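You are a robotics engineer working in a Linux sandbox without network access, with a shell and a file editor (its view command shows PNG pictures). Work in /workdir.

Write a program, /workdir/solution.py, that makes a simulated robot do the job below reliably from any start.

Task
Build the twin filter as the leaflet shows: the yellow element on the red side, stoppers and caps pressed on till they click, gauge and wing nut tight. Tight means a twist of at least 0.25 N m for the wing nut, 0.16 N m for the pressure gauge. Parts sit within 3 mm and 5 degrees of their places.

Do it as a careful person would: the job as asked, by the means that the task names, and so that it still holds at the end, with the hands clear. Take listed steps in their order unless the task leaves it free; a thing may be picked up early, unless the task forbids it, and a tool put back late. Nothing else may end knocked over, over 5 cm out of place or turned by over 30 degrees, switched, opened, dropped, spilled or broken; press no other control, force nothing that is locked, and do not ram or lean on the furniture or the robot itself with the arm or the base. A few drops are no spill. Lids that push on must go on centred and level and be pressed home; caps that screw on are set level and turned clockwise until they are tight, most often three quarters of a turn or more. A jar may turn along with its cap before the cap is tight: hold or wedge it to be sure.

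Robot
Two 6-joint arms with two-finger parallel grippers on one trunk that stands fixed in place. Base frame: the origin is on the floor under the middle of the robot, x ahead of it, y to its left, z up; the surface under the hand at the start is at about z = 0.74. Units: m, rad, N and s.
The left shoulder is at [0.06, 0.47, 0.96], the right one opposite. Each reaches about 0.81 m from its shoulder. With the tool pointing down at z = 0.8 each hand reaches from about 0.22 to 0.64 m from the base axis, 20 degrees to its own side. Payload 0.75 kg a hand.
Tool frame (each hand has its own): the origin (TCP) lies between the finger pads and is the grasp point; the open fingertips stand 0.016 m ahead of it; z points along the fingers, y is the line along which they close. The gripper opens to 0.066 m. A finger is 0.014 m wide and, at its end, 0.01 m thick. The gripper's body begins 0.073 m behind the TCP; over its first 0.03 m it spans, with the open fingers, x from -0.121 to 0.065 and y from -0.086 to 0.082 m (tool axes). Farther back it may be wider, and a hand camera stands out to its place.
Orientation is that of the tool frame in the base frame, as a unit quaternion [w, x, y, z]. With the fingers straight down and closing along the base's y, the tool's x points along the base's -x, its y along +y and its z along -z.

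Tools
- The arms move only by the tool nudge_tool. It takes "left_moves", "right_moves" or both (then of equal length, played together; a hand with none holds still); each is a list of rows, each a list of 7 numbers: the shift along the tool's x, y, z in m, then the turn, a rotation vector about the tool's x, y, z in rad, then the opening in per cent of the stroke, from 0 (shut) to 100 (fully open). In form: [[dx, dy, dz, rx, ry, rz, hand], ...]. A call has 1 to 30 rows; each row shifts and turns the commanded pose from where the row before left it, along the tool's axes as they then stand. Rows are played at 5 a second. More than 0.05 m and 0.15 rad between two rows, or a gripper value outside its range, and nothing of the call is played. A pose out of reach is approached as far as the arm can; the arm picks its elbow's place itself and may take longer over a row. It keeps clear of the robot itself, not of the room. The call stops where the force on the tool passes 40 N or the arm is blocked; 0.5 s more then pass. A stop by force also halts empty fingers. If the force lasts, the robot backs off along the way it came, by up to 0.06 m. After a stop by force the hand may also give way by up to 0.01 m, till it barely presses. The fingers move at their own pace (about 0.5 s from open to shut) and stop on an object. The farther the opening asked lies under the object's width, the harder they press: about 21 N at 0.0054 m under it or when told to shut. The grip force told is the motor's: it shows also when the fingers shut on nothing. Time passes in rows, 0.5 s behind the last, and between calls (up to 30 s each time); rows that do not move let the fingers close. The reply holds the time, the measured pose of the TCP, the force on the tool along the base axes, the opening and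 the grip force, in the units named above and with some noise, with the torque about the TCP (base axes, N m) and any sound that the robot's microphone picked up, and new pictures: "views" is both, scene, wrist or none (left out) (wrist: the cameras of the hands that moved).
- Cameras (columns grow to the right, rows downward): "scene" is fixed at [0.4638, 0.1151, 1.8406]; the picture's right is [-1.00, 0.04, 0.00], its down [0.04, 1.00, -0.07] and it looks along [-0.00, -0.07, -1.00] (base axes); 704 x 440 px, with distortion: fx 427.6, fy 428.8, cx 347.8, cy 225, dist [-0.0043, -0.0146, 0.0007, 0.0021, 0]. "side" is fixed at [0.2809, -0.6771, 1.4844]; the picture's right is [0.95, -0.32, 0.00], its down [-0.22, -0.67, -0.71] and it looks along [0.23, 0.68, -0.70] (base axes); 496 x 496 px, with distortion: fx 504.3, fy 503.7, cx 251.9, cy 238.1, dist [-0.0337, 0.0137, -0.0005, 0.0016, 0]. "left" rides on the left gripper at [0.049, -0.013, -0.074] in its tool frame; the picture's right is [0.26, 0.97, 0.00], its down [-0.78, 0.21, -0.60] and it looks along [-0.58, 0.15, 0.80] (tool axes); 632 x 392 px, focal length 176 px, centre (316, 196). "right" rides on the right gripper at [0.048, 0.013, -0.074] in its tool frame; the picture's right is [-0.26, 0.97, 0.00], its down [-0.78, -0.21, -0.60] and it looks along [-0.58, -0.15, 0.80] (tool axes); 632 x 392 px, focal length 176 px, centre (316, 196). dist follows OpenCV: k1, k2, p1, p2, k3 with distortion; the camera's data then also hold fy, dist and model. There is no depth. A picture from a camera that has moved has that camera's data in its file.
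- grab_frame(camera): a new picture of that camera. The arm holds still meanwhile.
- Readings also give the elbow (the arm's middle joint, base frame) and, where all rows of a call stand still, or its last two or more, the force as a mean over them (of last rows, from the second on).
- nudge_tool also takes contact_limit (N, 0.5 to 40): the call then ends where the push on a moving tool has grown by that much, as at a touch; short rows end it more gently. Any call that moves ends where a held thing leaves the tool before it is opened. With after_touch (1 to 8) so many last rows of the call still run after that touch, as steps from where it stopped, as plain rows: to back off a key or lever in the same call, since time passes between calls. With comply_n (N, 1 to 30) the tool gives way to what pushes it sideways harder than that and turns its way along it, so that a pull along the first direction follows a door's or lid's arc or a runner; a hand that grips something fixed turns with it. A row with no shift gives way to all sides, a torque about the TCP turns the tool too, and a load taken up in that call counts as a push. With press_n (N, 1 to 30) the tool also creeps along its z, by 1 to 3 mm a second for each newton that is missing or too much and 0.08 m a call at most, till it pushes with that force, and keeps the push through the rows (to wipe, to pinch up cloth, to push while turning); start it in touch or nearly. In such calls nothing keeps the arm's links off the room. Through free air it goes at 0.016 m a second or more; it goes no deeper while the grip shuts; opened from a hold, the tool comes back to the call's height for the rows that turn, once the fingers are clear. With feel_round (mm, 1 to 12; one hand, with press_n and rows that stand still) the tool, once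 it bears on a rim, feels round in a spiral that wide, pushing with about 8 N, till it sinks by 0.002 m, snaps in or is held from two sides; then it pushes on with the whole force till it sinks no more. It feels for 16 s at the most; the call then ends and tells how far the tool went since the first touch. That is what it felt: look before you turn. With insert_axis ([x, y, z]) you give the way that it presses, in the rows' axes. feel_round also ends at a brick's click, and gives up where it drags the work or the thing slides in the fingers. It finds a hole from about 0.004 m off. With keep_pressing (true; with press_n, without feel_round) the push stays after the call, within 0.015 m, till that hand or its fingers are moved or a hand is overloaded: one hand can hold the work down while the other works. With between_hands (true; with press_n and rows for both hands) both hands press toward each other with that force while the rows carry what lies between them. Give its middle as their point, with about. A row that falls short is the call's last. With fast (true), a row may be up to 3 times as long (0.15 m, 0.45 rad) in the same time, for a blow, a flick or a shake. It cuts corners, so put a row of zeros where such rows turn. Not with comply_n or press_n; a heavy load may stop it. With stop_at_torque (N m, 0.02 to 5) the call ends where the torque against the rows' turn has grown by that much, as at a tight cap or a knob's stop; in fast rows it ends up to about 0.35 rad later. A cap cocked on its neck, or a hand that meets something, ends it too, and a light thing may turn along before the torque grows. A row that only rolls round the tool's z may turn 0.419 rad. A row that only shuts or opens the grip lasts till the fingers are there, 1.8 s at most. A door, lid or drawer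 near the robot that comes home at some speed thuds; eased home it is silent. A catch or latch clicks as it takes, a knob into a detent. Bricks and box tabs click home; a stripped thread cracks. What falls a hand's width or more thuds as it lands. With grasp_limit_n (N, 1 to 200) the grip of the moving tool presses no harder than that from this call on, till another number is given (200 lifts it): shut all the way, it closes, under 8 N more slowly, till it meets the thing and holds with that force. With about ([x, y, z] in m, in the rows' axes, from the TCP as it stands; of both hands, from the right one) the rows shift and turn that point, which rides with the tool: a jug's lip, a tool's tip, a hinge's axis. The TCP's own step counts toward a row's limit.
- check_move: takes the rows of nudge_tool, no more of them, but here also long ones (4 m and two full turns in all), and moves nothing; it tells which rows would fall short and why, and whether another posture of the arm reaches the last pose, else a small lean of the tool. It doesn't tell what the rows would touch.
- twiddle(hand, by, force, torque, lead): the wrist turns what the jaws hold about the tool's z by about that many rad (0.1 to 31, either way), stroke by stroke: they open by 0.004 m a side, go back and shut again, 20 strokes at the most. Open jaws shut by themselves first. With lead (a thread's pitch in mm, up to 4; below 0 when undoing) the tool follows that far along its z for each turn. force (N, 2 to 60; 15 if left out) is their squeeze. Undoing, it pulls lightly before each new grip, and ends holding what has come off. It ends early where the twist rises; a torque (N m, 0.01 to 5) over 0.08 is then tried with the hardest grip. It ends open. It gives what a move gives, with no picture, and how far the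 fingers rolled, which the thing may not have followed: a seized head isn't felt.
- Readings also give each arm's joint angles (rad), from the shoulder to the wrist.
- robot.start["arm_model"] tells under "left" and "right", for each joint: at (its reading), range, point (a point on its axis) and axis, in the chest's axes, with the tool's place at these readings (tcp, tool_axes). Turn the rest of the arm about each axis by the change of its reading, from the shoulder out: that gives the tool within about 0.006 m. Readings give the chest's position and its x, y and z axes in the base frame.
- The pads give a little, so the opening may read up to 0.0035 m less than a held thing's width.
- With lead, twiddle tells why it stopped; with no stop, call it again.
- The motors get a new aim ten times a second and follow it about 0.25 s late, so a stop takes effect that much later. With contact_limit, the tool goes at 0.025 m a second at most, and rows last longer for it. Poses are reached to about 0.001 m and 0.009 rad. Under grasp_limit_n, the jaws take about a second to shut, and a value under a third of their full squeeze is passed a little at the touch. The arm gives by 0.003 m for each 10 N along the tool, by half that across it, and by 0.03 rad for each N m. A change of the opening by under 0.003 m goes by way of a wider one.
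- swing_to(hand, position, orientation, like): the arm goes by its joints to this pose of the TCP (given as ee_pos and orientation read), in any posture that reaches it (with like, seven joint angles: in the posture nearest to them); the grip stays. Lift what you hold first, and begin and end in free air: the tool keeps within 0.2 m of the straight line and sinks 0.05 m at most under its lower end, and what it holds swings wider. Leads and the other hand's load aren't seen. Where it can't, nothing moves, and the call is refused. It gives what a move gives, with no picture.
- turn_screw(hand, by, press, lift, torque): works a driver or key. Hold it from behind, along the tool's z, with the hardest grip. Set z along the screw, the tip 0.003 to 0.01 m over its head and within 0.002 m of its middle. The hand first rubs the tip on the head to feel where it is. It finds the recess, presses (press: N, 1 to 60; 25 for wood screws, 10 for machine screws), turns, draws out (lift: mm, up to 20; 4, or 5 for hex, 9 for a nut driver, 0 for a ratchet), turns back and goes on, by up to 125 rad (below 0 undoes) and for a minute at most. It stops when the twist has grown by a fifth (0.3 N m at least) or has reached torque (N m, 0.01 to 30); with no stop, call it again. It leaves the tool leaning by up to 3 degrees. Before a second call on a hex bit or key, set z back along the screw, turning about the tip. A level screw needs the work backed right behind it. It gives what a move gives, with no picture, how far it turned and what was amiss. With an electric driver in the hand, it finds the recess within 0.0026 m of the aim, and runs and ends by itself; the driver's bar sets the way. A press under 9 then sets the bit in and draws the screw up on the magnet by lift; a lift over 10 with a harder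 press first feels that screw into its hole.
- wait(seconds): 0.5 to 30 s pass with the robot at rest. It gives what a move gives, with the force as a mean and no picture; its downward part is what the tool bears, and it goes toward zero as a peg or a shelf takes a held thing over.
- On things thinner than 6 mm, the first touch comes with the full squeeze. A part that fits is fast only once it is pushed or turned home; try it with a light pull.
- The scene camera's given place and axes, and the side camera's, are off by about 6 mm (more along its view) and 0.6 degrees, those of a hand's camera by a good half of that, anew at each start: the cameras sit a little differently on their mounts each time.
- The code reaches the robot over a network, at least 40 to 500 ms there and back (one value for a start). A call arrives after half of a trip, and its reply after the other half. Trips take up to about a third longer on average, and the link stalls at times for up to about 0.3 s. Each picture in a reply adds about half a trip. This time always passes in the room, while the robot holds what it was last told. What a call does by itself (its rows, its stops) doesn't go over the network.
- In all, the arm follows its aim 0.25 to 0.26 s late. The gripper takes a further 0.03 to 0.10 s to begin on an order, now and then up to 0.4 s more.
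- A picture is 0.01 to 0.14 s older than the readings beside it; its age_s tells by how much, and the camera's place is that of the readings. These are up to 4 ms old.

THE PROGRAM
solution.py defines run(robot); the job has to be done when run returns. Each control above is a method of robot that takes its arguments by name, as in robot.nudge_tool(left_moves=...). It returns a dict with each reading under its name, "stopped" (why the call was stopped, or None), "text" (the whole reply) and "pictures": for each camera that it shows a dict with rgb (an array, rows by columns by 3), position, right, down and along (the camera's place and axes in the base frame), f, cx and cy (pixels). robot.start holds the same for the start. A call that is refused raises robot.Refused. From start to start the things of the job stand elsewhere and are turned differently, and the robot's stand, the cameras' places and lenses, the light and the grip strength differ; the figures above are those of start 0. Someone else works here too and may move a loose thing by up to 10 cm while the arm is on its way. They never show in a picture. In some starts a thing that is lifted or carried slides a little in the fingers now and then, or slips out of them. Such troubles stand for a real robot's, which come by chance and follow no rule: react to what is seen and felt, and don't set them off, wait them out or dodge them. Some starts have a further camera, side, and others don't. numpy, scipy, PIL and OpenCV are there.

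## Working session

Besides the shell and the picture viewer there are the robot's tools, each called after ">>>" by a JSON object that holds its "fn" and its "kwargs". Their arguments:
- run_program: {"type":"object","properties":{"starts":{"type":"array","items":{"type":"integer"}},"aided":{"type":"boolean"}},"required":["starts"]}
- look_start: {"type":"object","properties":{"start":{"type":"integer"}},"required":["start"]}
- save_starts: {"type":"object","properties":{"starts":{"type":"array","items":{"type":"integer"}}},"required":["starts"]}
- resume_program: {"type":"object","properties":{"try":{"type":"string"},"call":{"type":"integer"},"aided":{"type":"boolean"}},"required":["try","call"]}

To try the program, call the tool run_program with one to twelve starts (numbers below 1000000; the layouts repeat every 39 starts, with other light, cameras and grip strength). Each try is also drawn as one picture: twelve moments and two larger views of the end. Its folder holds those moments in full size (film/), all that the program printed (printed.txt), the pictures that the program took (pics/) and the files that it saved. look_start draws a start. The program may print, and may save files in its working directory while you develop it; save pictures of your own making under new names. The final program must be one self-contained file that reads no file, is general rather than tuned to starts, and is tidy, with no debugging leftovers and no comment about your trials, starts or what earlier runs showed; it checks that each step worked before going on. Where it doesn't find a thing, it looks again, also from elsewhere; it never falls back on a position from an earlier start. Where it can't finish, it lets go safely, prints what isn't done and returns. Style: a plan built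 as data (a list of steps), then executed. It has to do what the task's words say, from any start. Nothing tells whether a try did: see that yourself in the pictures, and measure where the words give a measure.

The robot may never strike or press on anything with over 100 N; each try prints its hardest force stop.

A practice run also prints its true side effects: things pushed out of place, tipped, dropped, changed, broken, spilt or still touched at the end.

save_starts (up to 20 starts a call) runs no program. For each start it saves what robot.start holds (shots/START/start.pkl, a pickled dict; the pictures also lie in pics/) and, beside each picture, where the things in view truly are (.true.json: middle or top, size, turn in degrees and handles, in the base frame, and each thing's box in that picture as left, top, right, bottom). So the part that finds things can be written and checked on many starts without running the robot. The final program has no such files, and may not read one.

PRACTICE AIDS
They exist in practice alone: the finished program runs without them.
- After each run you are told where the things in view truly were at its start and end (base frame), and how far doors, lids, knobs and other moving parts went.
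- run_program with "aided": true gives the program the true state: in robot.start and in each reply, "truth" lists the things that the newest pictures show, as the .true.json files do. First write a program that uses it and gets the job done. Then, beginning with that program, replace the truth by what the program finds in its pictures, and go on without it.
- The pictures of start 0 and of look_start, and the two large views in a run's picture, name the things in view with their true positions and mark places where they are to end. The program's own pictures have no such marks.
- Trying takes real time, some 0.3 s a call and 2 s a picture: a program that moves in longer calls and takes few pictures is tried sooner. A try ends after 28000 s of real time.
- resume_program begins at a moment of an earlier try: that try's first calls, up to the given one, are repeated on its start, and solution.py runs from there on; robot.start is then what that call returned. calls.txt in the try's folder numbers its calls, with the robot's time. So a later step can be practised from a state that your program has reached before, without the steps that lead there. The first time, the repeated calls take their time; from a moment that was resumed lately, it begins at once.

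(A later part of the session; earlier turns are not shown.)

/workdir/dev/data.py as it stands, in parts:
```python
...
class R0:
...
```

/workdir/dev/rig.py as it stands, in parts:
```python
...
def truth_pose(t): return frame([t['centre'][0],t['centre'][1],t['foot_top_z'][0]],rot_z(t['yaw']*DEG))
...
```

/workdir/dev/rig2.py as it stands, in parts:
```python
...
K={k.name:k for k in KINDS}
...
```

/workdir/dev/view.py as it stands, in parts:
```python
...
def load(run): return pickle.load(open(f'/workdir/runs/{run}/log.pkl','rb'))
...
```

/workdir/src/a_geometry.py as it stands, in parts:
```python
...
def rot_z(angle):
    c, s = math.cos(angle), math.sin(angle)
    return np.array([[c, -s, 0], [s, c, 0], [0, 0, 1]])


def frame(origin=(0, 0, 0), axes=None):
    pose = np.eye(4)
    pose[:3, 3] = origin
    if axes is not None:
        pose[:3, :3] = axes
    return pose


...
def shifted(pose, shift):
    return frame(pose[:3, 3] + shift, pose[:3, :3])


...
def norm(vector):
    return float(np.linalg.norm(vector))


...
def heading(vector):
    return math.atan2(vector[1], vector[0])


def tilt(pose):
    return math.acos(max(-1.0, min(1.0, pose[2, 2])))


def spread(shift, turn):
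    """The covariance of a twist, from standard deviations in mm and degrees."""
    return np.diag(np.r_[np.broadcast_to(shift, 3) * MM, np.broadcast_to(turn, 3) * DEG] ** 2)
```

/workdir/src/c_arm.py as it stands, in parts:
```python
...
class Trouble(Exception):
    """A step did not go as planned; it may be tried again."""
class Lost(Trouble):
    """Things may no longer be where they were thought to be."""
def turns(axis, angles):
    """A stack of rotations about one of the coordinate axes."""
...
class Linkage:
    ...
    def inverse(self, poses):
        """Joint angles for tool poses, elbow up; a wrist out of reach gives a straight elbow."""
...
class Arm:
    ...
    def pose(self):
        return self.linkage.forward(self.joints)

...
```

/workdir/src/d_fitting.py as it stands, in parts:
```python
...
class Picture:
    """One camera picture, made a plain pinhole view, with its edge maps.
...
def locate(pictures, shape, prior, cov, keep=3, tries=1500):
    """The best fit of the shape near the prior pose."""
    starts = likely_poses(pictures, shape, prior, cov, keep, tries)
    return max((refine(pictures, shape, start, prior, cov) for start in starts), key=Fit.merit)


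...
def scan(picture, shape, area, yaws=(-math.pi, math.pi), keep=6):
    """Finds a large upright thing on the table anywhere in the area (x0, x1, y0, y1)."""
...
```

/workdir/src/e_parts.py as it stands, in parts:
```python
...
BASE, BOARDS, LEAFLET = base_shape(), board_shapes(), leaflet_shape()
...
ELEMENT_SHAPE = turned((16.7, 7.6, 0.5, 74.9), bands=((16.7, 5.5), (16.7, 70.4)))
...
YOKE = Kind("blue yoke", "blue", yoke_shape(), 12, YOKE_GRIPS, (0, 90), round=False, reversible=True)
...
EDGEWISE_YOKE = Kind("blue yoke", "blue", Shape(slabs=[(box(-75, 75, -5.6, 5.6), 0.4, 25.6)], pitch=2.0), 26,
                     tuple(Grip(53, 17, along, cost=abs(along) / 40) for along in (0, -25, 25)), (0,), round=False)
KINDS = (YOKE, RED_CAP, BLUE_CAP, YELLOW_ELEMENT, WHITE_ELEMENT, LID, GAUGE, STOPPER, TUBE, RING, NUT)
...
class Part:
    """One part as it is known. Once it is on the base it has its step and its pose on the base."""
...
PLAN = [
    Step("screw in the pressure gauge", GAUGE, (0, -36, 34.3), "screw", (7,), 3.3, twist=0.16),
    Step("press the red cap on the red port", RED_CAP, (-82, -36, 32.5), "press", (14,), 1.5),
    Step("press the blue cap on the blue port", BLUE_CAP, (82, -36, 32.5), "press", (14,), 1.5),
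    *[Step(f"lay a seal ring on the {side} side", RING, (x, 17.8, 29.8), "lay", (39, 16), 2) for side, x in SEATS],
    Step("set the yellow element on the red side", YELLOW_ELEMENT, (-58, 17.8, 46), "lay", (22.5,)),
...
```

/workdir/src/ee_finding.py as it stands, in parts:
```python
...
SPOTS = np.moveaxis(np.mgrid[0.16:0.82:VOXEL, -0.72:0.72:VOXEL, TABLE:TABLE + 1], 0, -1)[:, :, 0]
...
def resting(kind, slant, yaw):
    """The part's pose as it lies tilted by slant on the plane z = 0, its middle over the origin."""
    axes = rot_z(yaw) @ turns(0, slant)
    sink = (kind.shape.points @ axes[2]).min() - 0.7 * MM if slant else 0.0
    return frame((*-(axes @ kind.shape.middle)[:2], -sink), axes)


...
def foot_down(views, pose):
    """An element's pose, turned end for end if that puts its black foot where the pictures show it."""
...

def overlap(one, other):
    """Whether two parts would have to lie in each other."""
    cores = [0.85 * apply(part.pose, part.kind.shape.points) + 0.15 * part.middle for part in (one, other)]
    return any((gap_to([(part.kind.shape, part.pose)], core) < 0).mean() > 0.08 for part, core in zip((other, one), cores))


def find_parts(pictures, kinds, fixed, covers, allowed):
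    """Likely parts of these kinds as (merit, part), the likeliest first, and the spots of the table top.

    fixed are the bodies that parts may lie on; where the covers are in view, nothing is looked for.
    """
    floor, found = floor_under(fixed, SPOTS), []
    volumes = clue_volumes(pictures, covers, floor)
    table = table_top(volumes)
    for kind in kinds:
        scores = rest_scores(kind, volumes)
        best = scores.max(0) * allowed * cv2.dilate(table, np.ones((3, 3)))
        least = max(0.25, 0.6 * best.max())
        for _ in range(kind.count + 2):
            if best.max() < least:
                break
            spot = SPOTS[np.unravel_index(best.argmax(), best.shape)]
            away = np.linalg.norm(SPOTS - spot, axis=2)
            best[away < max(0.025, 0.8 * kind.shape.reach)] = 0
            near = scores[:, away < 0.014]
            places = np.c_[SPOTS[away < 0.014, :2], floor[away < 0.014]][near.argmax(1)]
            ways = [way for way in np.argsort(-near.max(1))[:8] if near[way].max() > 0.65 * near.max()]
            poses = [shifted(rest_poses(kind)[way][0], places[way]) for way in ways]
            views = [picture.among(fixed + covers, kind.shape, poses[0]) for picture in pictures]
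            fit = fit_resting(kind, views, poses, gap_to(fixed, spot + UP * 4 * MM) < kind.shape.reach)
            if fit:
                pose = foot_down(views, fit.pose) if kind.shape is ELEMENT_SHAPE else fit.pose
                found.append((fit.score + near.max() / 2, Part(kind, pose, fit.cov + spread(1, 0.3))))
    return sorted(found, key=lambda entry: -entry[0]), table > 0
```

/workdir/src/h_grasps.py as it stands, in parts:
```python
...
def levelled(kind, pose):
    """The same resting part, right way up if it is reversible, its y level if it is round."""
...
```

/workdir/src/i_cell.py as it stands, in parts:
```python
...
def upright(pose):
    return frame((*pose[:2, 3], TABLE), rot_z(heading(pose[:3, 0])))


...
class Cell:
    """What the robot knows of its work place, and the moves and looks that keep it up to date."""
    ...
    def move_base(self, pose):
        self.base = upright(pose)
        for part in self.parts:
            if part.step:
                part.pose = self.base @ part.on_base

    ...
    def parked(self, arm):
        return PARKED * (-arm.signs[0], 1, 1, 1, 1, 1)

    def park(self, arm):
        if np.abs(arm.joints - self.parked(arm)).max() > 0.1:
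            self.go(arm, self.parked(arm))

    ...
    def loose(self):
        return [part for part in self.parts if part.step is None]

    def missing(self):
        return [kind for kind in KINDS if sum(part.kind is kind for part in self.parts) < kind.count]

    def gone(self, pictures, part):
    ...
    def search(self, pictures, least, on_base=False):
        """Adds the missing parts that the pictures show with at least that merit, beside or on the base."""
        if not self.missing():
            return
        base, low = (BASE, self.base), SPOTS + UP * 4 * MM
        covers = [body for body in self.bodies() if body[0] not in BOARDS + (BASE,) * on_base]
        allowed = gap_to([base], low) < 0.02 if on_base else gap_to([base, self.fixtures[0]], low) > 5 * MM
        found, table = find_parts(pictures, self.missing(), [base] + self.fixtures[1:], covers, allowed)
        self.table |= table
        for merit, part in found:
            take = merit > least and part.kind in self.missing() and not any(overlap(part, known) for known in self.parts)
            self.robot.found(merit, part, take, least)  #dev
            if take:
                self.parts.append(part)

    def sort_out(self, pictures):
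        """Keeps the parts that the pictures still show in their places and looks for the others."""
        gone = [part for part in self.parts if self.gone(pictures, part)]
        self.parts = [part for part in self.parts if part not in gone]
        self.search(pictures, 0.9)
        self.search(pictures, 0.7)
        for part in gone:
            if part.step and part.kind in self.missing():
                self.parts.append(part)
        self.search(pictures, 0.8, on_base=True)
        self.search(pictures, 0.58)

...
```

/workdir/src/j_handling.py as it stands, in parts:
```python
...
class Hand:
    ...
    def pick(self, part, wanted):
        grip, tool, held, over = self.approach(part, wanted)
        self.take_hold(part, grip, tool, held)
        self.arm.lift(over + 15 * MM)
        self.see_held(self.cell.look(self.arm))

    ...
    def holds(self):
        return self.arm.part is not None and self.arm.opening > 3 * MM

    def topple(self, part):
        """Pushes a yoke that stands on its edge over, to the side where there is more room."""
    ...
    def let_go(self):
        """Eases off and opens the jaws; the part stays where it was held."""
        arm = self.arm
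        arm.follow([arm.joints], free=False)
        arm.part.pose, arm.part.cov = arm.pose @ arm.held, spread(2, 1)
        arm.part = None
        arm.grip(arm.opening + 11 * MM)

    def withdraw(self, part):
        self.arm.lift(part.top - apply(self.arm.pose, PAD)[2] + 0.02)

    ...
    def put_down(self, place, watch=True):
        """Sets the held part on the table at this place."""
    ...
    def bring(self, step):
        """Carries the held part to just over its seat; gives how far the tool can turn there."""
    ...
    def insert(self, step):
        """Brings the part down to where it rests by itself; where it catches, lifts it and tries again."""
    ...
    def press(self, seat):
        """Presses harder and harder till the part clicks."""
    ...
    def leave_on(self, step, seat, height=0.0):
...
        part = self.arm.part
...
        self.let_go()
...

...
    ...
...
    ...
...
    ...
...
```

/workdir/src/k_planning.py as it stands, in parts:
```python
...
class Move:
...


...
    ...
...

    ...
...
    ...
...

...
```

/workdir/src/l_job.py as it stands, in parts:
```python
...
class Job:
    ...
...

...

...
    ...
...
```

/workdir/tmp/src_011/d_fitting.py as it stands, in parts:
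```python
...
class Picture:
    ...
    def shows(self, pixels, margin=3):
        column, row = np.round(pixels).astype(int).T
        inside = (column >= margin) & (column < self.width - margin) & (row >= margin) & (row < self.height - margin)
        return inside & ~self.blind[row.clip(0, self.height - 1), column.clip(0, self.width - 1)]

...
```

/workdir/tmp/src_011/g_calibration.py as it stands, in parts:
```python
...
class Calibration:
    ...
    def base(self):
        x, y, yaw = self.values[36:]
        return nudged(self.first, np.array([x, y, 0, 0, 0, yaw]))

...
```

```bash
        """Lets go of the part as one that is on the base."""
        part = self.arm.part
        yaw = heading((inverse(seat) @ self.arm.pose @ self.arm.held)[:3, 0])
        part.step, part.on_base = step, step.seat @ frame(UP * height, rot_z(yaw))
        self.let_go()
        self.cell.move_base(self.cell.base)

    def inspect(self, part):
        """Looks whether a part that was let go sits in its place; if not, it counts as loose again."""
        cell, shape, picture = self.cell, part.kind.shape, self.cell.look(self.arm)
        pose, yaw = cell.see_base(self.arm, picture) @ part.on_base, 0.1 if part.kind.round else 3
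        fit, off = track(cell.views([picture], shape, pose), shape, pose, spread(1, (1, 1, yaw)), spread((3, 3, 6), (9, 9, yaw)))
        miss = inverse(pose) @ fit.pose
        self.say('  inspect %.2f %d' % (fit.score, fit.count), off, tw(offset(pose, fit.pose)))  #dev
        if fit.score < 0.3 or norm(apply(miss, shape.middle) - shape.middle) > 4.5 * MM or tilt(miss) > 7 * DEG:
            part.step, part.pose, part.cov = None, fit.pose, fit.cov + spread(1, 1)
            raise Lost(f"the {part.kind.name} does not sit in its place")

    # ---- screwing

    def stroke(self, step, seat, run):
        """Turns the held part clockwise by up to run; gives the angle turned and whether it stopped hard."""
        arm, tool = self.arm, self.goal(seat, self.height(seat))
        angle, hard = 0.0, 0
        while hard < 2 and angle < run + 5 * DEG * (hard - 0.5):
            angles = angle + np.array([0.5, 1]) * (3 if hard else 10) * DEG
            path = arm.solve(seat @ frames(np.zeros(3), turns(2, -angles)) @ inverse(seat) @ tool)
            if arm.room(path).min() < -0.03 or np.abs(path - arm.joints).max() > 0.7:
                break
            arm.follow(path, wrench=push(tool, arm.held, 4))
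            angle, hard = angles[-1], hard + 1 if arm.twist > step.twist + IDLE_TWIST else 0
            self.log(seat, 'turn %d tq %.2f' % (round(angle / DEG), arm.twist))  #dev
        return angle, hard == 2

    def regrasps(self, part):
        """The grasps on a screwed part that allow a stroke: (cost, grip, tool in the part's frame, run)."""
        arm, space, found = self.arm, self.cell.space(self.arm, [part], alone=True), []
        for grip, table in zip(part.kind.grips, grasp_table(part.kind)):
            tools = frames(np.zeros(3), turns(2, AZIMUTHS)) @ table[:, :1]
            costs = grip.cost + rate_stands(space, part.pose @ tools, gape(grip), (2 * MM,))
            runs = stroke_runs(arm, part.pose @ tools, costs)
            costs = np.where(runs > 0, costs - 1.9 * runs + 0.7 * np.abs(tools[..., 2, 2] - arm.pose[2, 2]), np.inf)
            costs[:, (np.abs(np.sin(AZIMUTHS)) > 0.1) & (not part.kind.round)] = np.inf
            best = np.unravel_index(costs.argmin(), costs.shape)
            found.append((costs[best], grip, tools[best], runs[best]))
        return found

    def regrasp(self, part, grip, tool):
        """Takes hold of a screwed part anew; gives its seat."""
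        cell, arm, shape = self.cell, self.arm, part.kind.shape
        arm.jaws = gape(grip) if part.kind.round else STROKE
        arm.stay(2)
        self.reach(shifted(part.pose @ tool, UP * 2 * MM))
        picture = cell.look(arm)
        base = cell.see_base(arm, picture)
        pose, doubt = base @ part.on_base, spread((0.5, 0.5, 1.5), (0.3, 0.3, 0.1 if part.kind.round else 8))
        fit = locate(cell.views([picture], shape, pose), shape, pose, doubt, tries=600)
        self.say('  part %.2f' % fit.score, tw(offset(pose, fit.pose)), 'h %.1f' % ((inverse(base @ part.step.seat) @ fit.pose)[2, 3] * 1e3))  #dev
        if fit.score < 0.3:
            cell.parts.remove(part)
            raise Lost(f"the {part.kind.name} has left its thread")
        pose = nudged(pose, offset(pose, fit.pose) * (0, 0, 1, 0, 0, 1))
        self.take_hold(part, grip, pose @ tool, inverse(tool))
        return base @ part.step.seat
E
cat > src/k_planning.py <<'E'
from j_handling import *  #dev


# ---------------------------------------------------------------- choosing the next move

DETOUR, DEAD_END = 5.0, 40.0


@dataclass
class Move:
    """Take a part with one arm, by the grasps wanted; then fit it or, given a place, set it down there."""
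    cost: float
    arm: Arm = None
    part: Part = None
    wanted: np.ndarray = None
    place: np.ndarray = None


def cheapest(moves):
    return min([Move(np.inf), *moves], key=lambda move: move.cost)


class Planner:
    """Finds the next move towards a step: fit the part, or first shift it or what is in its way."""

    def __init__(self, cell):
        self.cell = cell

    def picks(self, arm, kind, pose, skip=()):
        """What each grip and lean costs on a part that rests at this pose."""
        space = self.cell.space(arm, skip, [(kind.shape, pose)], alone=True)
        return rate_picks(space, kind, levelled(kind, pose)).min(-1)

    def fittings(self, arm, step, skip):
        """What each grip and lean costs when the part is fitted."""
        space = self.cell.space(arm, skip, alone=True)
        return np.array([rate_fittings(space, step, self.cell.base, tools[:, 0], grip.width * MM)[1].min(-1)
                         for grip, tools in zip(step.kind.grips, grasp_table(step.kind))])

    def free_places(self, part, slant, shunned=None):
        """Poses at which the part could rest on the open table, each with a cost for lack of room."""
        cell, shape = self.cell, part.kind.shape
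        bodies, inland = cell.bodies([part]), cv2.erode(cell.table.astype(np.uint8), np.ones((19, 19))) > 0
        spots = SPOTS[inland & (np.abs(SPOTS[..., :2] - (0.42, 0)) < (0.2, 0.56)).all(2)]
        spots = cell.rng.permutation(spots[gap_to(bodies, spots + UP * 4 * MM) > 0.035])
        for spot in spots[:400]:
            place = shifted(resting(part.kind, slant * DEG, cell.rng.uniform(0, 2 * math.pi)), spot)
            points = apply(place, shape.points[::7])
            gap, voxels = gap_to(bodies, points).min(), np.round((points - SPOTS[0, 0]) / VOXEL).astype(int)
            if gap > 0.022 and inland[voxels[:, 0], voxels[:, 1]].all() and (shunned is None or norm(spot - shunned) > 0.17):
                yield place, 4 * math.exp(-gap / 0.04)

    def relay(self, step, part, tries, shunned=None):
        """Setting the part down, as upright as can be, at a place from where it is easier to fit."""
        arms, kind = self.cell.arms, part.kind
        picks = [self.picks(arm, kind, part.pose, [part]) for arm in arms]
        if not np.isfinite(picks).any():
            return Move(np.inf)
        fittings, best = [self.fittings(arm, step, [part]) for arm in arms], Move(np.inf)
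        for slant in [rest for rest in kind.rests if rest == 0 or rest * DEG < tilt(levelled(kind, part.pose)) - 0.5]:
            for index, (place, crowding) in enumerate(self.free_places(part, slant, shunned)):
                if index == tries or (index >= 14 and best.cost < DEAD_END):
                    break
                there = [self.picks(arm, kind, place, [part]) for arm in arms]
                later = crowding + min(np.add(there, fittings).min(), DEAD_END)
                best = cheapest([best] + [Move((pick + wanted).min() + later, arm, part, wanted, place)
                                          for arm, pick, wanted in zip(arms, picks, there)])
            if np.isfinite(best.cost):
                break
        return best

    def make_room(self, point, own, is_clear):
        """Shifting one of the fewest parts near the point, own aside, without which is_clear holds."""
        near = sorted((part for part in self.cell.loose() if part is not own), key=lambda part: norm(part.middle - point))
        for size in (1, 2, 3):
            for group in filter(is_clear, combinations(near[:9 - size], size)):
                for part in group:
                    step = next(step for step in reversed(PLAN) if step.kind is part.kind)
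                    move = self.relay(step, part, 30, shunned=point * (1, 1, 0) + UP * TABLE)
                    if np.isfinite(move.cost):
                        return move
        return Move(np.inf)

    def next_move(self, step):
        arms = self.cell.arms
        parts = [part for part in self.cell.loose() if part.kind is step.kind]
        if not parts:
            raise Lost(f"no {step.kind.name} is in sight")
        if step.kind is YOKE and tilt(levelled(YOKE, parts[0].pose)) > 55 * DEG:
            return self.toppling(parts[0])
        moves = [Move(0.0, arm, part, self.fittings(arm, step, [part])) for part in parts for arm in arms]
        if not any(np.isfinite(move.wanted).any() for move in moves):
            return self.make_room((self.cell.base @ step.seat)[:3, 3], None,
                                  lambda skip: any(np.isfinite(self.fittings(arm, step, skip)).any() for arm in arms))
        for move in moves:
            move.cost = (self.picks(move.arm, step.kind, move.part.pose, [move.part]) + move.wanted).min()
        best = cheapest(moves)
        if best.cost > min(move.wanted.min() for move in moves) + DETOUR + 3:
            detour = cheapest(self.relay(step, part, 20 if np.isfinite(best.cost) else 80) for part in parts)
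            best = detour if detour.cost + DETOUR < best.cost else best
        for part in parts:
            if not np.isfinite(best.cost):
                best = self.freeing(part)
        return best

    def freeing(self, part):
        """Shifting what keeps both hands from a part."""
        return self.make_room(part.middle, part, lambda skip: any(
            np.isfinite(self.picks(arm, part.kind, part.pose, (part, *skip))).any() for arm in self.cell.arms))

    def toppling(self, part):
        """The move for a yoke that stands on its edge; it is handled as a kind of its own."""
        edgewise = Part(EDGEWISE_YOKE, shifted(frame(part.middle, rot_z(heading(part.pose[:3, 0]))), -UP * 13 * MM), part.cov)
        self.cell.parts[self.cell.parts.index(part)] = edgewise
        best = cheapest(Move(self.picks(arm, EDGEWISE_YOKE, edgewise.pose, [edgewise]).min(), arm, edgewise)
                        for arm in self.cell.arms)
        return best if np.isfinite(best.cost) else self.freeing(edgewise)
E
cat > src/l_job.py <<'E'
from k_planning import *  #dev


# ---------------------------------------------------------------- the job

MOST_MOVES, MOST_TURNS = 12, 9


class Job:
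    """Works through the plan; after any trouble it clears the hands, looks again and plans anew."""

    def __init__(self, robot):
        self.cell = Cell(robot)
        self.hands = {arm: Hand(self.cell, arm) for arm in self.cell.arms}
        self.planner = Planner(self.cell)

    def part_of(self, step):
        return next((part for part in self.cell.parts if part.step is step), None)

    def left_to_do(self):
        return [step for step in PLAN if not (self.part_of(step) and self.part_of(step).done)]

    def screw(self, part, hand=None):
        """Turns a part that sits on its thread, stroke by stroke with either hand, till it is tight."""
        cell, turned, stops = self.cell, 0.0, 0
        while turned < MOST_TURNS * 2 * math.pi:
            options = [(cost + 3 * (each is not hand), each, *grasp)
                       for each in self.hands.values() for cost, *grasp in each.regrasps(part)]
            cost, chosen, grip, tool, run = min(options, key=lambda option: option[0])
            cell.robot.say('  next', chosen.arm.side, grip.width, 'run %.0f lean %.0f turned %.0f' % (run / DEG, 180 - tilt(tool) / DEG, turned / DEG))  #dev
            if not np.isfinite(cost):
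                raise Trouble(f"no hand can turn the {part.kind.name}")
            if hand and hand is not chosen:
                hand.withdraw(part)
                cell.park(hand.arm)
            hand = chosen
            seat = hand.regrasp(part, grip, tool)
            height = hand.height(seat)
            angle, hard = hand.stroke(part.step, seat, run)
            hand.leave_on(part.step, seat, height)
            turned, stops = turned + max(angle, 30 * DEG), stops + 1 if hard else 0
            if hard and (height < 2 * MM or stops == 2):
                return hand
        part.step = None
        raise Lost(f"the {part.kind.name} does not get tight")

    def fit(self, hand, step):
        """Puts the held part on the base in the way that the step asks for; gives the hand that had it last."""
        part, run = hand.arm.part, hand.bring(step)
        hand.arm.heard.clear()
        seat = hand.insert(step)
        if step.way == "press":
            hand.press(seat)
        if step.way != "screw":
            hand.leave_on(step, seat)
            return hand
        part.step, part.on_base = step, shifted(step.seat, UP * step.rest * MM)
        hand.stroke(step, seat, run)
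        hand.leave_on(step, seat, step.rest * MM)
        return self.screw(part, hand)

    def work_on(self, step):
        """Makes one move towards the step and parks the arm."""
        part = self.part_of(step)
        if part:
            hand = self.screw(part) if step.way == "screw" else None
        else:
            move = self.planner.next_move(step)
            self.cell.robot.move(step, move)  #dev
            if not np.isfinite(move.cost):
                raise Lost(f"no hand can get at the {step.kind.name}")
            hand, part = self.hands[move.arm], move.part
            if part.kind is EDGEWISE_YOKE:
                hand.topple(part)
                raise Lost("the yoke was pushed over")
            hand.pick(part, move.wanted)
            if move.place is not None:
                return hand.put_down(move.place)
            hand = self.fit(hand, step)
        if hand:
            hand.withdraw(part)
            part.on_base[2, 3] = step.seat[2, 3]
            hand.inspect(part)
        part.done = True
        self.cell.robot.done(step)  #dev

    def empty(self, hand):
        """Frees the hand of its part: on its seat, on the open table, or as one that has been lost."""
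        arm, part = hand.arm, hand.arm.part
        arm.stay(2)
        if not hand.holds():
            hand.let_go()
            if not part.step:
                self.cell.parts.remove(part)
        elif part.step:
            hand.let_go()
        else:
            arm.lift(0.04)
            for slant in part.kind.rests:
                places = [entry for entry, _ in zip(self.planner.free_places(part, slant), range(40))]
                costs = [hand.placings(place)[1].min() + crowding for place, crowding in places]
                if np.isfinite(costs).any():
                    return hand.put_down(places[np.argmin(costs)][0], watch=False)
            raise Trouble(f"there is no place for the {part.kind.name}")

    def stand_back(self):
        """Empties both hands and parks the arms, with some tries."""
        for hand in self.hands.values():
            for attempt in range(4):
                try:
                    if hand.arm.part:
                        self.empty(hand)
                    if attempt or self.cell.space(hand.arm).clearance(hand.arm.joints[None], hand.arm.opening) < 0.01:
                        hand.arm.lift(0.04)
                    self.cell.park(hand.arm)
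                    break
                except Trouble as trouble:
                    print(f"Standing back: {trouble}.")
                    self.cell.robot.say('TROUBLE back', trouble)  #dev

    def run(self):
        cell, moves, lost = self.cell, dict.fromkeys(PLAN, 0), True
        cell.survey()
        cell.robot.surveyed()  #dev
        while self.left_to_do() and moves[self.left_to_do()[0]] < MOST_MOVES:
            try:
                if not lost:
                    cell.check(cell.look_down(), cell.parts)
                else:
                    cell.take_stock()
                lost, step = False, self.left_to_do()[0]
                moves[step] += 1
                self.work_on(step)
            except Trouble as trouble:
                print(f"Trying again: {trouble}.")
                cell.robot.say('TROUBLE', trouble)  #dev
                moves[self.left_to_do()[0]] += lost
                lost = lost or isinstance(trouble, Lost)
            self.stand_back()


def run(robot):
    job = Job(robot)
    job.cell.robot.job(job)  #dev
    try:
        job.run()
    except Trouble as trouble:
        print(f"Giving up: {trouble}.")
        job.stand_back()
    for step in job.left_to_do():
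        print(f"Not done: {step.name}.")
    if not job.left_to_do():
        print("The twin filter is built.")
E
sed -n 1,60p tmp/feas2.py | cut -c1-220
```

```text
import sys,json; sys.path[:0]=['dev']
from rig2 import *
import f_space
for n,name in [(0,'red port cap'),(9,'red port cap'),(27,'red port cap'),(28,'red port cap'),(29,'red port cap'),(30,'red port cap'),(37,'blue port cap'),(5,'seal ring'),(7,'seal ring'),(9,'seal ring'),(10,'seal ring'),(
    s=pickle.load(open(f'shots/{n}/start.pkl','rb'));T=json.load(open(f'shots/{n}/pics/000_scene.true.json'))['things']
    class R: start=s
    arms=[Arm(R,h) for h in SIDES]
    for a,sg in zip(arms,(1,-1)): a.read=PARKED*(sg,1,1,1,1,1)
    B=truth_pose(T[0]);parts=[Part(K[t['name']],truth_pose(t)) for t in T[1:]]
    for p,t in zip(parts,T[1:]):
        if p.kind.name!=name: continue
        def f(skip,a,o): return rate_picks(Space(a,o,[(BASE,B)]+[(q.kind.shape,q.pose) for q in parts if q not in skip]),p.kind,p.pose)
        if any(np.isfinite(f((),a,o).min()) for a,o in(arms,arms[::-1])): continue
        out=[]
        for a,o in (arms,arms[::-1]):
            q=a.solve(p.pose@grasp_table(p.kind));out.append(f'{a.side}: reach {(a.room(q)>0).sum()} alone {np.isfinite(f([x for x in parts if x is not p],a,o)).sum()} single '+str([x.kind.name for x in parts if x is not
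        print(n,name,t['centre'],t['tilt'],t['foot_top_z'],*out)
```

```bash
cd /workdir; python - <<'E'
def rep(a,b):
    global s
    assert s.count(a)==1,(a,s.count(a))
    s=s.replace(a,b)
p='src/ee_finding.py';s=open(p).read()
rep('''                pose = foot_down(views, fit.pose) if kind.shape is ELEMENT_SHAPE else fit.pose
                found.append((fit.score + near.max() / 2, Part(kind, pose, fit.cov + spread(1, 0.3))))
''','''                found.append((fit.score + near.max() / 2, as_part(kind, views, fit)))
''')
rep('''def overlap(''','''def as_part(kind, views, fit):
    """The part that a fit shows. A yoke on its edge is a kind of its own till it is pushed over."""
    part = Part(kind, fit.pose, fit.cov + spread(1, 0.3))
    if kind.shape is ELEMENT_SHAPE:
        part.pose = foot_down(views, fit.pose)
    if kind is YOKE and abs(fit.pose[2, 2]) < 0.55:
        axes = fit.pose[:3, :3] @ turns(0, -math.copysign(math.pi / 2, fit.pose[2, 1]))
        part.kind, part.pose = EDGEWISE_YOKE, frame(part.middle - axes @ EDGEWISE_YOKE.shape.middle, axes)
    return part


def overlap(''')
open(p,'w').write(s)
p='src/i_cell.py';s=open(p).read()
rep('''        return [kind for kind in KINDS if sum(part.kind is kind for part in self.parts) < kind.count]
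''','''        return [kind for kind in KINDS if self.lacks(kind)]

    def lacks(self, kind):
        return sum(part.kind.name == kind.name for part in self.parts) < kind.count
''')
rep("merit > least and part.kind in self.missing() and","merit > least and self.lacks(part.kind) and")
rep("if part.step and part.kind in self.missing():","if part.step and self.lacks(part.kind):")
open(p,'w').write(s)
p='src/k_planning.py';s=open(p).read()
s=s[:s.index('\n    def toppling')]
rep('''        parts = [part for part in self.cell.loose() if part.kind is step.kind]
''','''        parts = [part for part in self.cell.loose() if part.kind.name == step.kind.name]
''')
rep('''        if step.kind is YOKE and tilt(levelled(YOKE, parts[0].pose)) > 55 * DEG:
            return self.toppling(parts[0])
''','''        if parts[0].kind is EDGEWISE_YOKE:
            best = cheapest(Move(self.picks(arm, EDGEWISE_YOKE, parts[0].pose, parts).min(), arm, parts[0]) for arm in arms)
            return best if np.isfinite(best.cost) else self.freeing(parts[0])
''')
rep('''        near = sorted((part for part in self.cell.loose() if part is not own), key=lambda part: norm(part.middle - point))
''','''        near = [part for part in self.cell.loose() if part is not own and part.kind in KINDS]
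        near.sort(key=lambda part: norm(part.middle - point))
''')
open(p,'w').write(s)
p='src/l_job.py';s=open(p).read()
a=s.index('    def screw(self');b=s.index('    def empty(')
s=s[:a]+'''    def screw(self, part, hand=None):
        """Turns a part that sits on its thread, stroke by stroke with either hand, till it is tight."""
        cell, turned, stops, height = self.cell, 0.0, 0, math.inf
        while not (stops and (height < 2 * MM or stops == 2)):
            if turned > MOST_TURNS * 2 * math.pi:
                part.step = None if height > 2 * MM else part.step
                raise Lost(f"the {part.kind.name} does not get tight")
            options = [(cost + 3 * (each is not hand), each, *grasp)
                       for each in self.hands.values() for cost, *grasp in each.regrasps(part)]
            cost, chosen, grip, tool, run = min(options, key=lambda option: option[0])
            cell.robot.say('  next', chosen.arm.side, grip.width, 'run %.0f lean %.0f turned %.0f' % (run / DEG, 180 - tilt(tool) / DEG, turned / DEG))  #dev
            if not np.isfinite(cost):
                raise Trouble(f"no hand can turn the {part.kind.name}")
            if hand and hand is not chosen:
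                hand.withdraw(part)
                cell.park(hand.arm)
            hand = chosen
            seat = hand.regrasp(part, grip, tool)
            height = hand.height(seat)
            angle, hard = hand.stroke(part.step, seat, run)
            hand.leave_on(part.step, seat, height)
            turned, stops = turned + max(angle, 30 * DEG), stops + 1 if hard else 0
        part.done = True
        hand.withdraw(part)

    def fit(self, hand, step):
        """Puts the held part on the base in the way that the step asks for."""
        part, run = hand.arm.part, hand.bring(step)
        hand.arm.heard.clear()
        seat = hand.insert(step)
        if step.way == "screw":
            part.step, part.on_base = step, shifted(step.seat, UP * step.rest * MM)
            hand.stroke(step, seat, run)
            hand.leave_on(step, seat, step.rest * MM)
            return self.screw(part, hand)
        if step.way == "press":
            hand.press(seat)
        hand.leave_on(step, seat)
        part.done = True
        hand.withdraw(part)
        if step.way == "lay":
            hand.inspect(part)

    def work_on(self, step):
        """Makes one move towards the step."""
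        if self.part_of(step):
            return self.screw(self.part_of(step))
        move = self.planner.next_move(step)
        self.cell.robot.move(step, move)  #dev
        if not np.isfinite(move.cost):
            raise Lost(f"no hand can get at the {step.kind.name}")
        hand = self.hands[move.arm]
        if move.part.kind is EDGEWISE_YOKE:
            hand.topple(move.part)
            raise Lost("the yoke had to be pushed over")
        hand.pick(move.part, move.wanted)
        if move.place is None:
            self.fit(hand, step)
        else:
            hand.put_down(move.place)

'''+s[b:]
rep('''        if not hand.holds():
            hand.let_go()
            if not part.step:
                self.cell.parts.remove(part)
        elif part.step:
            hand.let_go()
        else:
''','''        if part.step:
            hand.let_go()
        elif not hand.holds():
            hand.let_go()
            step = self.left_to_do()[0]
            seat = self.cell.base @ shifted(step.seat, UP * step.rest * MM)
            if norm((part.pose - seat)[:2, 3]) < 0.015:
                part.pose = frame(seat[:3, 3], rot_z(heading(part.pose[:3, 0])))
            else:
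                self.cell.parts.remove(part)
        else:
''')
rep('''                self.work_on(step)
''','''                self.work_on(step)
                cell.robot.done(step)  #dev
''')
rep('''        hand.leave_on(step, seat)
        part.done = True
''','''        part.done = True
        hand.leave_on(step, seat)
''')
open(p,'w').write(s)
p='src/j_handling.py';s=open(p).read()
rep("part.step, part.pose, part.cov = None, fit.pose, fit.cov + spread(1, 1)","part.step, part.done, part.pose, part.cov = None, False, fit.pose, fit.cov + spread(1, 1)")
open(p,'w').write(s)
E
cat > tmp/plan.py <<'E'
import sys,json; sys.path[:0]=['/workdir/dev','/workdir/src']
from data import *
from l_job import *
def layout(n):
    s=pickle.load(open(f'shots/{n}/start.pkl','rb'));T=json.load(open(f'shots/{n}/pics/000_scene.true.json'))['things']
    for c in('left','right','side'):
        try: U=json.load(open(f'shots/{n}/pics/000_{c}.true.json'))['things']
        except FileNotFoundError: continue
        T+=[u for u in U if not any(t['name']==u['name'] and t['centre']==u['centre'] for t in T)]
    cell=Cell(R0(s));cell.base=truth_pose(T[0])
    f=f'tmp/fix{n}.pkl'
    if not os.path.exists(f):
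        pic=Picture(s['pictures']['scene']);seen=locate([pic],BASE,cell.base,spread(12,1),tries=3000).pose
        pickle.dump([upright(cell.base@inverse(seen)@scan(pic,sh,a,(-120*DEG,-60*DEG),4).pose) for sh,a in((LEAFLET,(.54,.88,-.3,.3)),(BOARDS[0],(.24,.56,.08,.48)),(BOARDS[1],(.24,.56,-.48,-.08)))],open(f,'wb'))
    cell.fixtures=list(zip((LEAFLET,*BOARDS),pickle.load(open(f,'rb'))))
    for a in cell.arms: a.read=cell.parked(a)
    for t in T[1:]:
        k=K[t['name']];P=frame(np.array(t['centre'])-UP*k.height*MM/2,rot_z(t['yaw']*DEG));P[2,3]=max(P[2,3],TABLE)
        if t['tilt']>40: P=shifted(resting(k,t['tilt']*DEG,t['yaw']*DEG),(*t['centre'][:2],TABLE+(.009 if t['foot_top_z'][0]>.745 else 0)))
        cell.parts.append(as_part(k,[],Fit(P,spread(1,1),1,1)))
    cell.table=SPOTS[...,0]>min(t['centre'][0] for t in T)-.01
    return cell
if __name__=='__main__':
  for n in map(int,sys.argv[1:]):
    cell=layout(n);pl=Planner(cell);out=[];t0=time.process_time()
    for i,st in enumerate(PLAN):
        if not any(p.kind.name==st.kind.name for p in cell.loose()): out.append('-');continue
        for k in range(6):
            m=pl.next_move(st)
            if not np.isfinite(m.cost): out.append(f'FAIL({st.kind.name})');break
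            if m.part.kind is EDGEWISE_YOKE: out.append('topple%.0f'%m.cost);m.part.kind=YOKE;continue
            if m.place is None:
                m.part.step,m.part.on_base=st,st.seat;cell.move_base(cell.base);out.append(m.arm.side[0]+'%.0f'%m.cost);break
            out.append('[%s%s %s %.0f]'%('' if m.part.kind is st.kind else 'BLOCK ',m.part.kind.name.split()[-1],m.arm.side[0],m.cost));m.part.pose=m.place
    print(n,'%.0fs'%(time.process_time()-t0),*out,flush=True)
E
(python tmp/plan.py $(seq 0 2 38) > tmp/o1 2>&1 & python tmp/plan.py $(seq 1 2 38) > tmp/o2 2>&1; wait; cat tmp/o1 tmp/o2 | sort -n | cut -c1-200)
```

```text
0 8s r4 [BLOCK tube l 4] l4 r3 l1 l1 l1 l1 l1 l2 l1 r6 r1 r2 r2 r4
1 10s l4 l1 r2 l1 l2 l0 l0 l1 l1 l0 l1 [lid r 6] l2 r2 r3 l2
2 7s r3 r3 r1 l1 r2 l0 l1 l1 l3 l0 r1 r1 r1 r1 r4
3 35s r3 r2 r3 l2 [ring l 43] [ring l 42] [ring l 42] [ring l 42] [ring l 42] [ring l 42] l1 l4 l1 r1 l1 r4 r1 r1 r1 r3
4 7s r2 r1 r1 l5 l1 l1 l0 l1 l1 r1 l1 r1 r1 r1 r1
5 6s r4 r1 r2 l1 l3 l1 r2 l1 l1 r1 l2 r1 r1 FAIL(blue yoke) r3
6 5s r4 r2 r1 l1 l6 l1 l2 l1 r1 l1 r1 r2 r1 r1 r3
7 8s r3 l1 r1 r3 [BLOCK element r 2] r3 r1 l5 l1 l2 r1 l5 r1 r2 r1 r1
8 38s r3 r1 r1 l1 [ring l 42] [ring l 42] [ring l 41] [ring l 41] [ring l 42] [ring l 42] l1 l2 l1 l2 r1 r2 r1 r1 FAIL(blue yoke) r1
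9 46s r3 [BLOCK yoke r 3] r1 r1 l2 [ring l 41] [ring l 42] [ring l 42] [ring l 41] [ring l 41] [ring l 41] [BLOCK tube r 3] r2 r0 r1 [stopper l 6] r1 r1 r1 r1 r1 r1 r1
10 6s l3 r2 r1 l1 l3 l1 l1 l0 l1 r1 r1 r1 r1 r1 l1
11 5s r3 r3 l2 l1 [ring l 6] r3 l1 l2 l1 l1 l1 r3 r1 r1 r1 r2
12 6s r5 l1 r1 l1 l1 l0 l1 l1 l2 l0 l1 l3 r1 r3 r5
13 7s r3 r1 r1 l1 [ring l 7] r3 l1 l2 l1 l2 r1 r1 r1 r1 r1 r1
14 7s r3 l4 r2 l1 l6 l1 l2 l0 l1 r1 r2 r1 r1 r1 r1
15 34s r3 r1 r1 l1 [ring l 41] [ring l 42] [ring l 42] [ring l 42] [ring l 41] [ring l 41] l1 l2 l1 l1 r1 r2 r1 r1 r2 r1
16 35s r3 r3 r1 l1 [ring l 42] [ring l 42] [ring l 42] [ring l 42] [ring l 42] [ring l 42] r1 l2 l1 l2 r1 r1 r1 r1 r1 r1
17 6s r4 r2 r4 l1 r1 l0 l1 l1 l1 l1 r1 r1 r1 r3 r3
18 6s r4 r1 r2 l1 l6 l1 l2 l0 l1 l1 r2 r1 r2 r3 r2
19 32s r4 r2 l3 l1 [ring l 42] [ring l 42] [ring l 42] [ring l 42] [ring l 42] [ring l 42] l1 r1 l1 r1 l1 r2 r2 r2 r1 r4
20 5s r6 l1 l2 l1 l1 l1 l0 l1 l1 r1 l2 r1 l2 r3 l2
21 8s r3 r1 r1 l1 [ring l 9] r4 l1 l3 l1 r1 r1 r1 r1 r1 r2 r2
22 31s r4 l3 r1 l2 [BLOCK tube l 3] [ring l 43] [ring l 42] [ring l 42] [ring l 42] [ring l 42] l1 l2 l1 l1 l1 r1 r2 r1 r1 l3
23 6s r4 l2 r2 l1 l2 l1 l1 l1 l1 l0 l1 r1 r2 r1 r3
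24 14s r2 r1 r1 [ring l 8] r3 l2 r1 l1 r1 l1 r1 r1 r1 r1 topple0 r1 r1
25 5s r4 r2 r2 l1 l2 l1 l1 l0 l1 l1 r1 r2 r1 r1 l1
26 6s l3 l1 r1 l1 l1 l1 l1 l0 l1 l0 r1 r1 r3 r1 r2
27 7s r3 [BLOCK yoke l 10] [BLOCK tube l 3] l3 r1 l1 l2 l1 l1 l0 l1 l0 l1 r1 r2 l1 l2
28 10s r3 [BLOCK tube r 3] r3 r1 l1 [ring l 6] r3 l1 r1 l1 l2 l1 r1 r1 r1 r1 r3
29 8s r4 [BLOCK tube r 3] r4 r1 l1 l6 l1 l2 l1 r1 l1 r1 r1 r1 r1 r5
30 32s r3 [BLOCK tube r 2] r2 r1 l2 [ring l 42] [ring l 42] [ring l 42] [ring l 41] [ring l 41] [ring l 41] r3 r2 l1 l3 r1 r2 r1 r1 r3 r1
31 6s r2 r1 r1 r1 l2 r1 l1 r0 r2 r1 r1 r1 r1 r1 r1
32 5s r3 r2 r1 l1 r4 l1 r1 r1 l2 r1 r2 r1 r1 r1 r3
33 6s r6 r2 l1 l1 l1 l1 l1 l1 l1 l1 l2 r1 r1 r1 r2
34 7s r3 r1 r1 l1 [ring l 7] r3 l1 l2 l1 r1 l1 r1 r1 r1 r2 r2
35 40s r3 r2 r3 l1 [ring l 42] [ring l 42] [ring l 42] [ring l 41] [ring l 41] [ring l 41] r4 r2 l1 FAIL(green stopper) r2 l2 r1 r1 r1 r3
36 6s r3 r2 r4 l1 r1 l1 l2 l1 l1 l1 l2 r2 r1 r2 r4
37 15s r3 r3 [BLOCK yoke r 3] r1 l2 [ring l 9] r3 r0 [element l 5] r2 r1 [stopper l 6] r2 r0 r1 r1 r1 r1 r1
38 5s l4 r3 r1 l1 l2 l1 l1 l1 l1 l1 r1 l1 r2 r1 r4
```

```bash
cd /workdir && ls && ls src dev tmp | head -120 && wc -l src/*.py dev/*.py
```

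```text
dev
pics
runs
shots
solution.py
src
start0
tmp
dev:
__pycache__
ba.py
common.py
data.py
probe1.py
probe2.py
probe3.py
rig.py
rig2.py
view.py
x0.py

src:
__pycache__
a_geometry.py
b_shapes.py
c_arm.py
d_fitting.py
e_parts.py
ee_finding.py
f_space.py
g_calibration.py
h_grasps.py
i_cell.py
j_handling.py
k_planning.py
l_job.py

tmp:
a.png
arms8.pkl
b.png
base0.py
base1.pkl
base1.py
base2.pkl
base2.py
brd.py
brd2.py
c.png
cal1.py
cal2.py
cal3.py
close.py
col.py
col2.py
colours.pkl
dbg.py
det.py
det2.py
det3.py
fake.py
feas.py
feas.txt
feas2.py
fing.py
fing2.py
fing3.py
fix0.pkl
fix1.pkl
fix10.pkl
fix11.pkl
fix12.pkl
fix13.pkl
fix14.pkl
fix15.pkl
fix16.pkl
fix17.pkl
fix18.pkl
fix19.pkl
fix2.pkl
fix20.pkl
fix21.pkl
fix22.pkl
fix23.pkl
fix24.pkl
fix25.pkl
fix26.pkl
fix27.pkl
fix28.pkl
fix29.pkl
fix3.pkl
fix30.pkl
fix31.pkl
fix32.pkl
fix33.pkl
fix34.pkl
fix35.pkl
fix36.pkl
fix37.pkl
fix38.pkl
fix4.pkl
fix5.pkl
fix6.pkl
fix7.pkl
fix8.pkl
fix9.pkl
fk.py
fr.py
hp.py
hys.py
kp.py
lf.pkl
lf.py
lf2.py
m0.png
m1.png
m2.png
m3.png
mont.py
noise.py
o1
o2
ov.py
parts1.py
plan.py
q.py
rev.py
rev_011_start0.pkl
   104 src/a_geometry.py
   114 src/b_shapes.py
   266 src/c_arm.py
   259 src/d_fitting.py
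   187 src/e_parts.py
   216 src/ee_finding.py
   127 src/f_space.py
    62 src/g_calibration.py
   111 src/h_grasps.py
   235 src/i_cell.py
   325 src/j_handling.py
   111 src/k_planning.py
   155 src/l_job.py
    32 dev/ba.py
    23 dev/common.py
    30 dev/data.py
   139 dev/probe1.py
    96 dev/probe2.py
    70 dev/probe3.py
    98 dev/rig.py
    44 dev/rig2.py
    33 dev/view.py
    65 dev/x0.py
  2902 total
```

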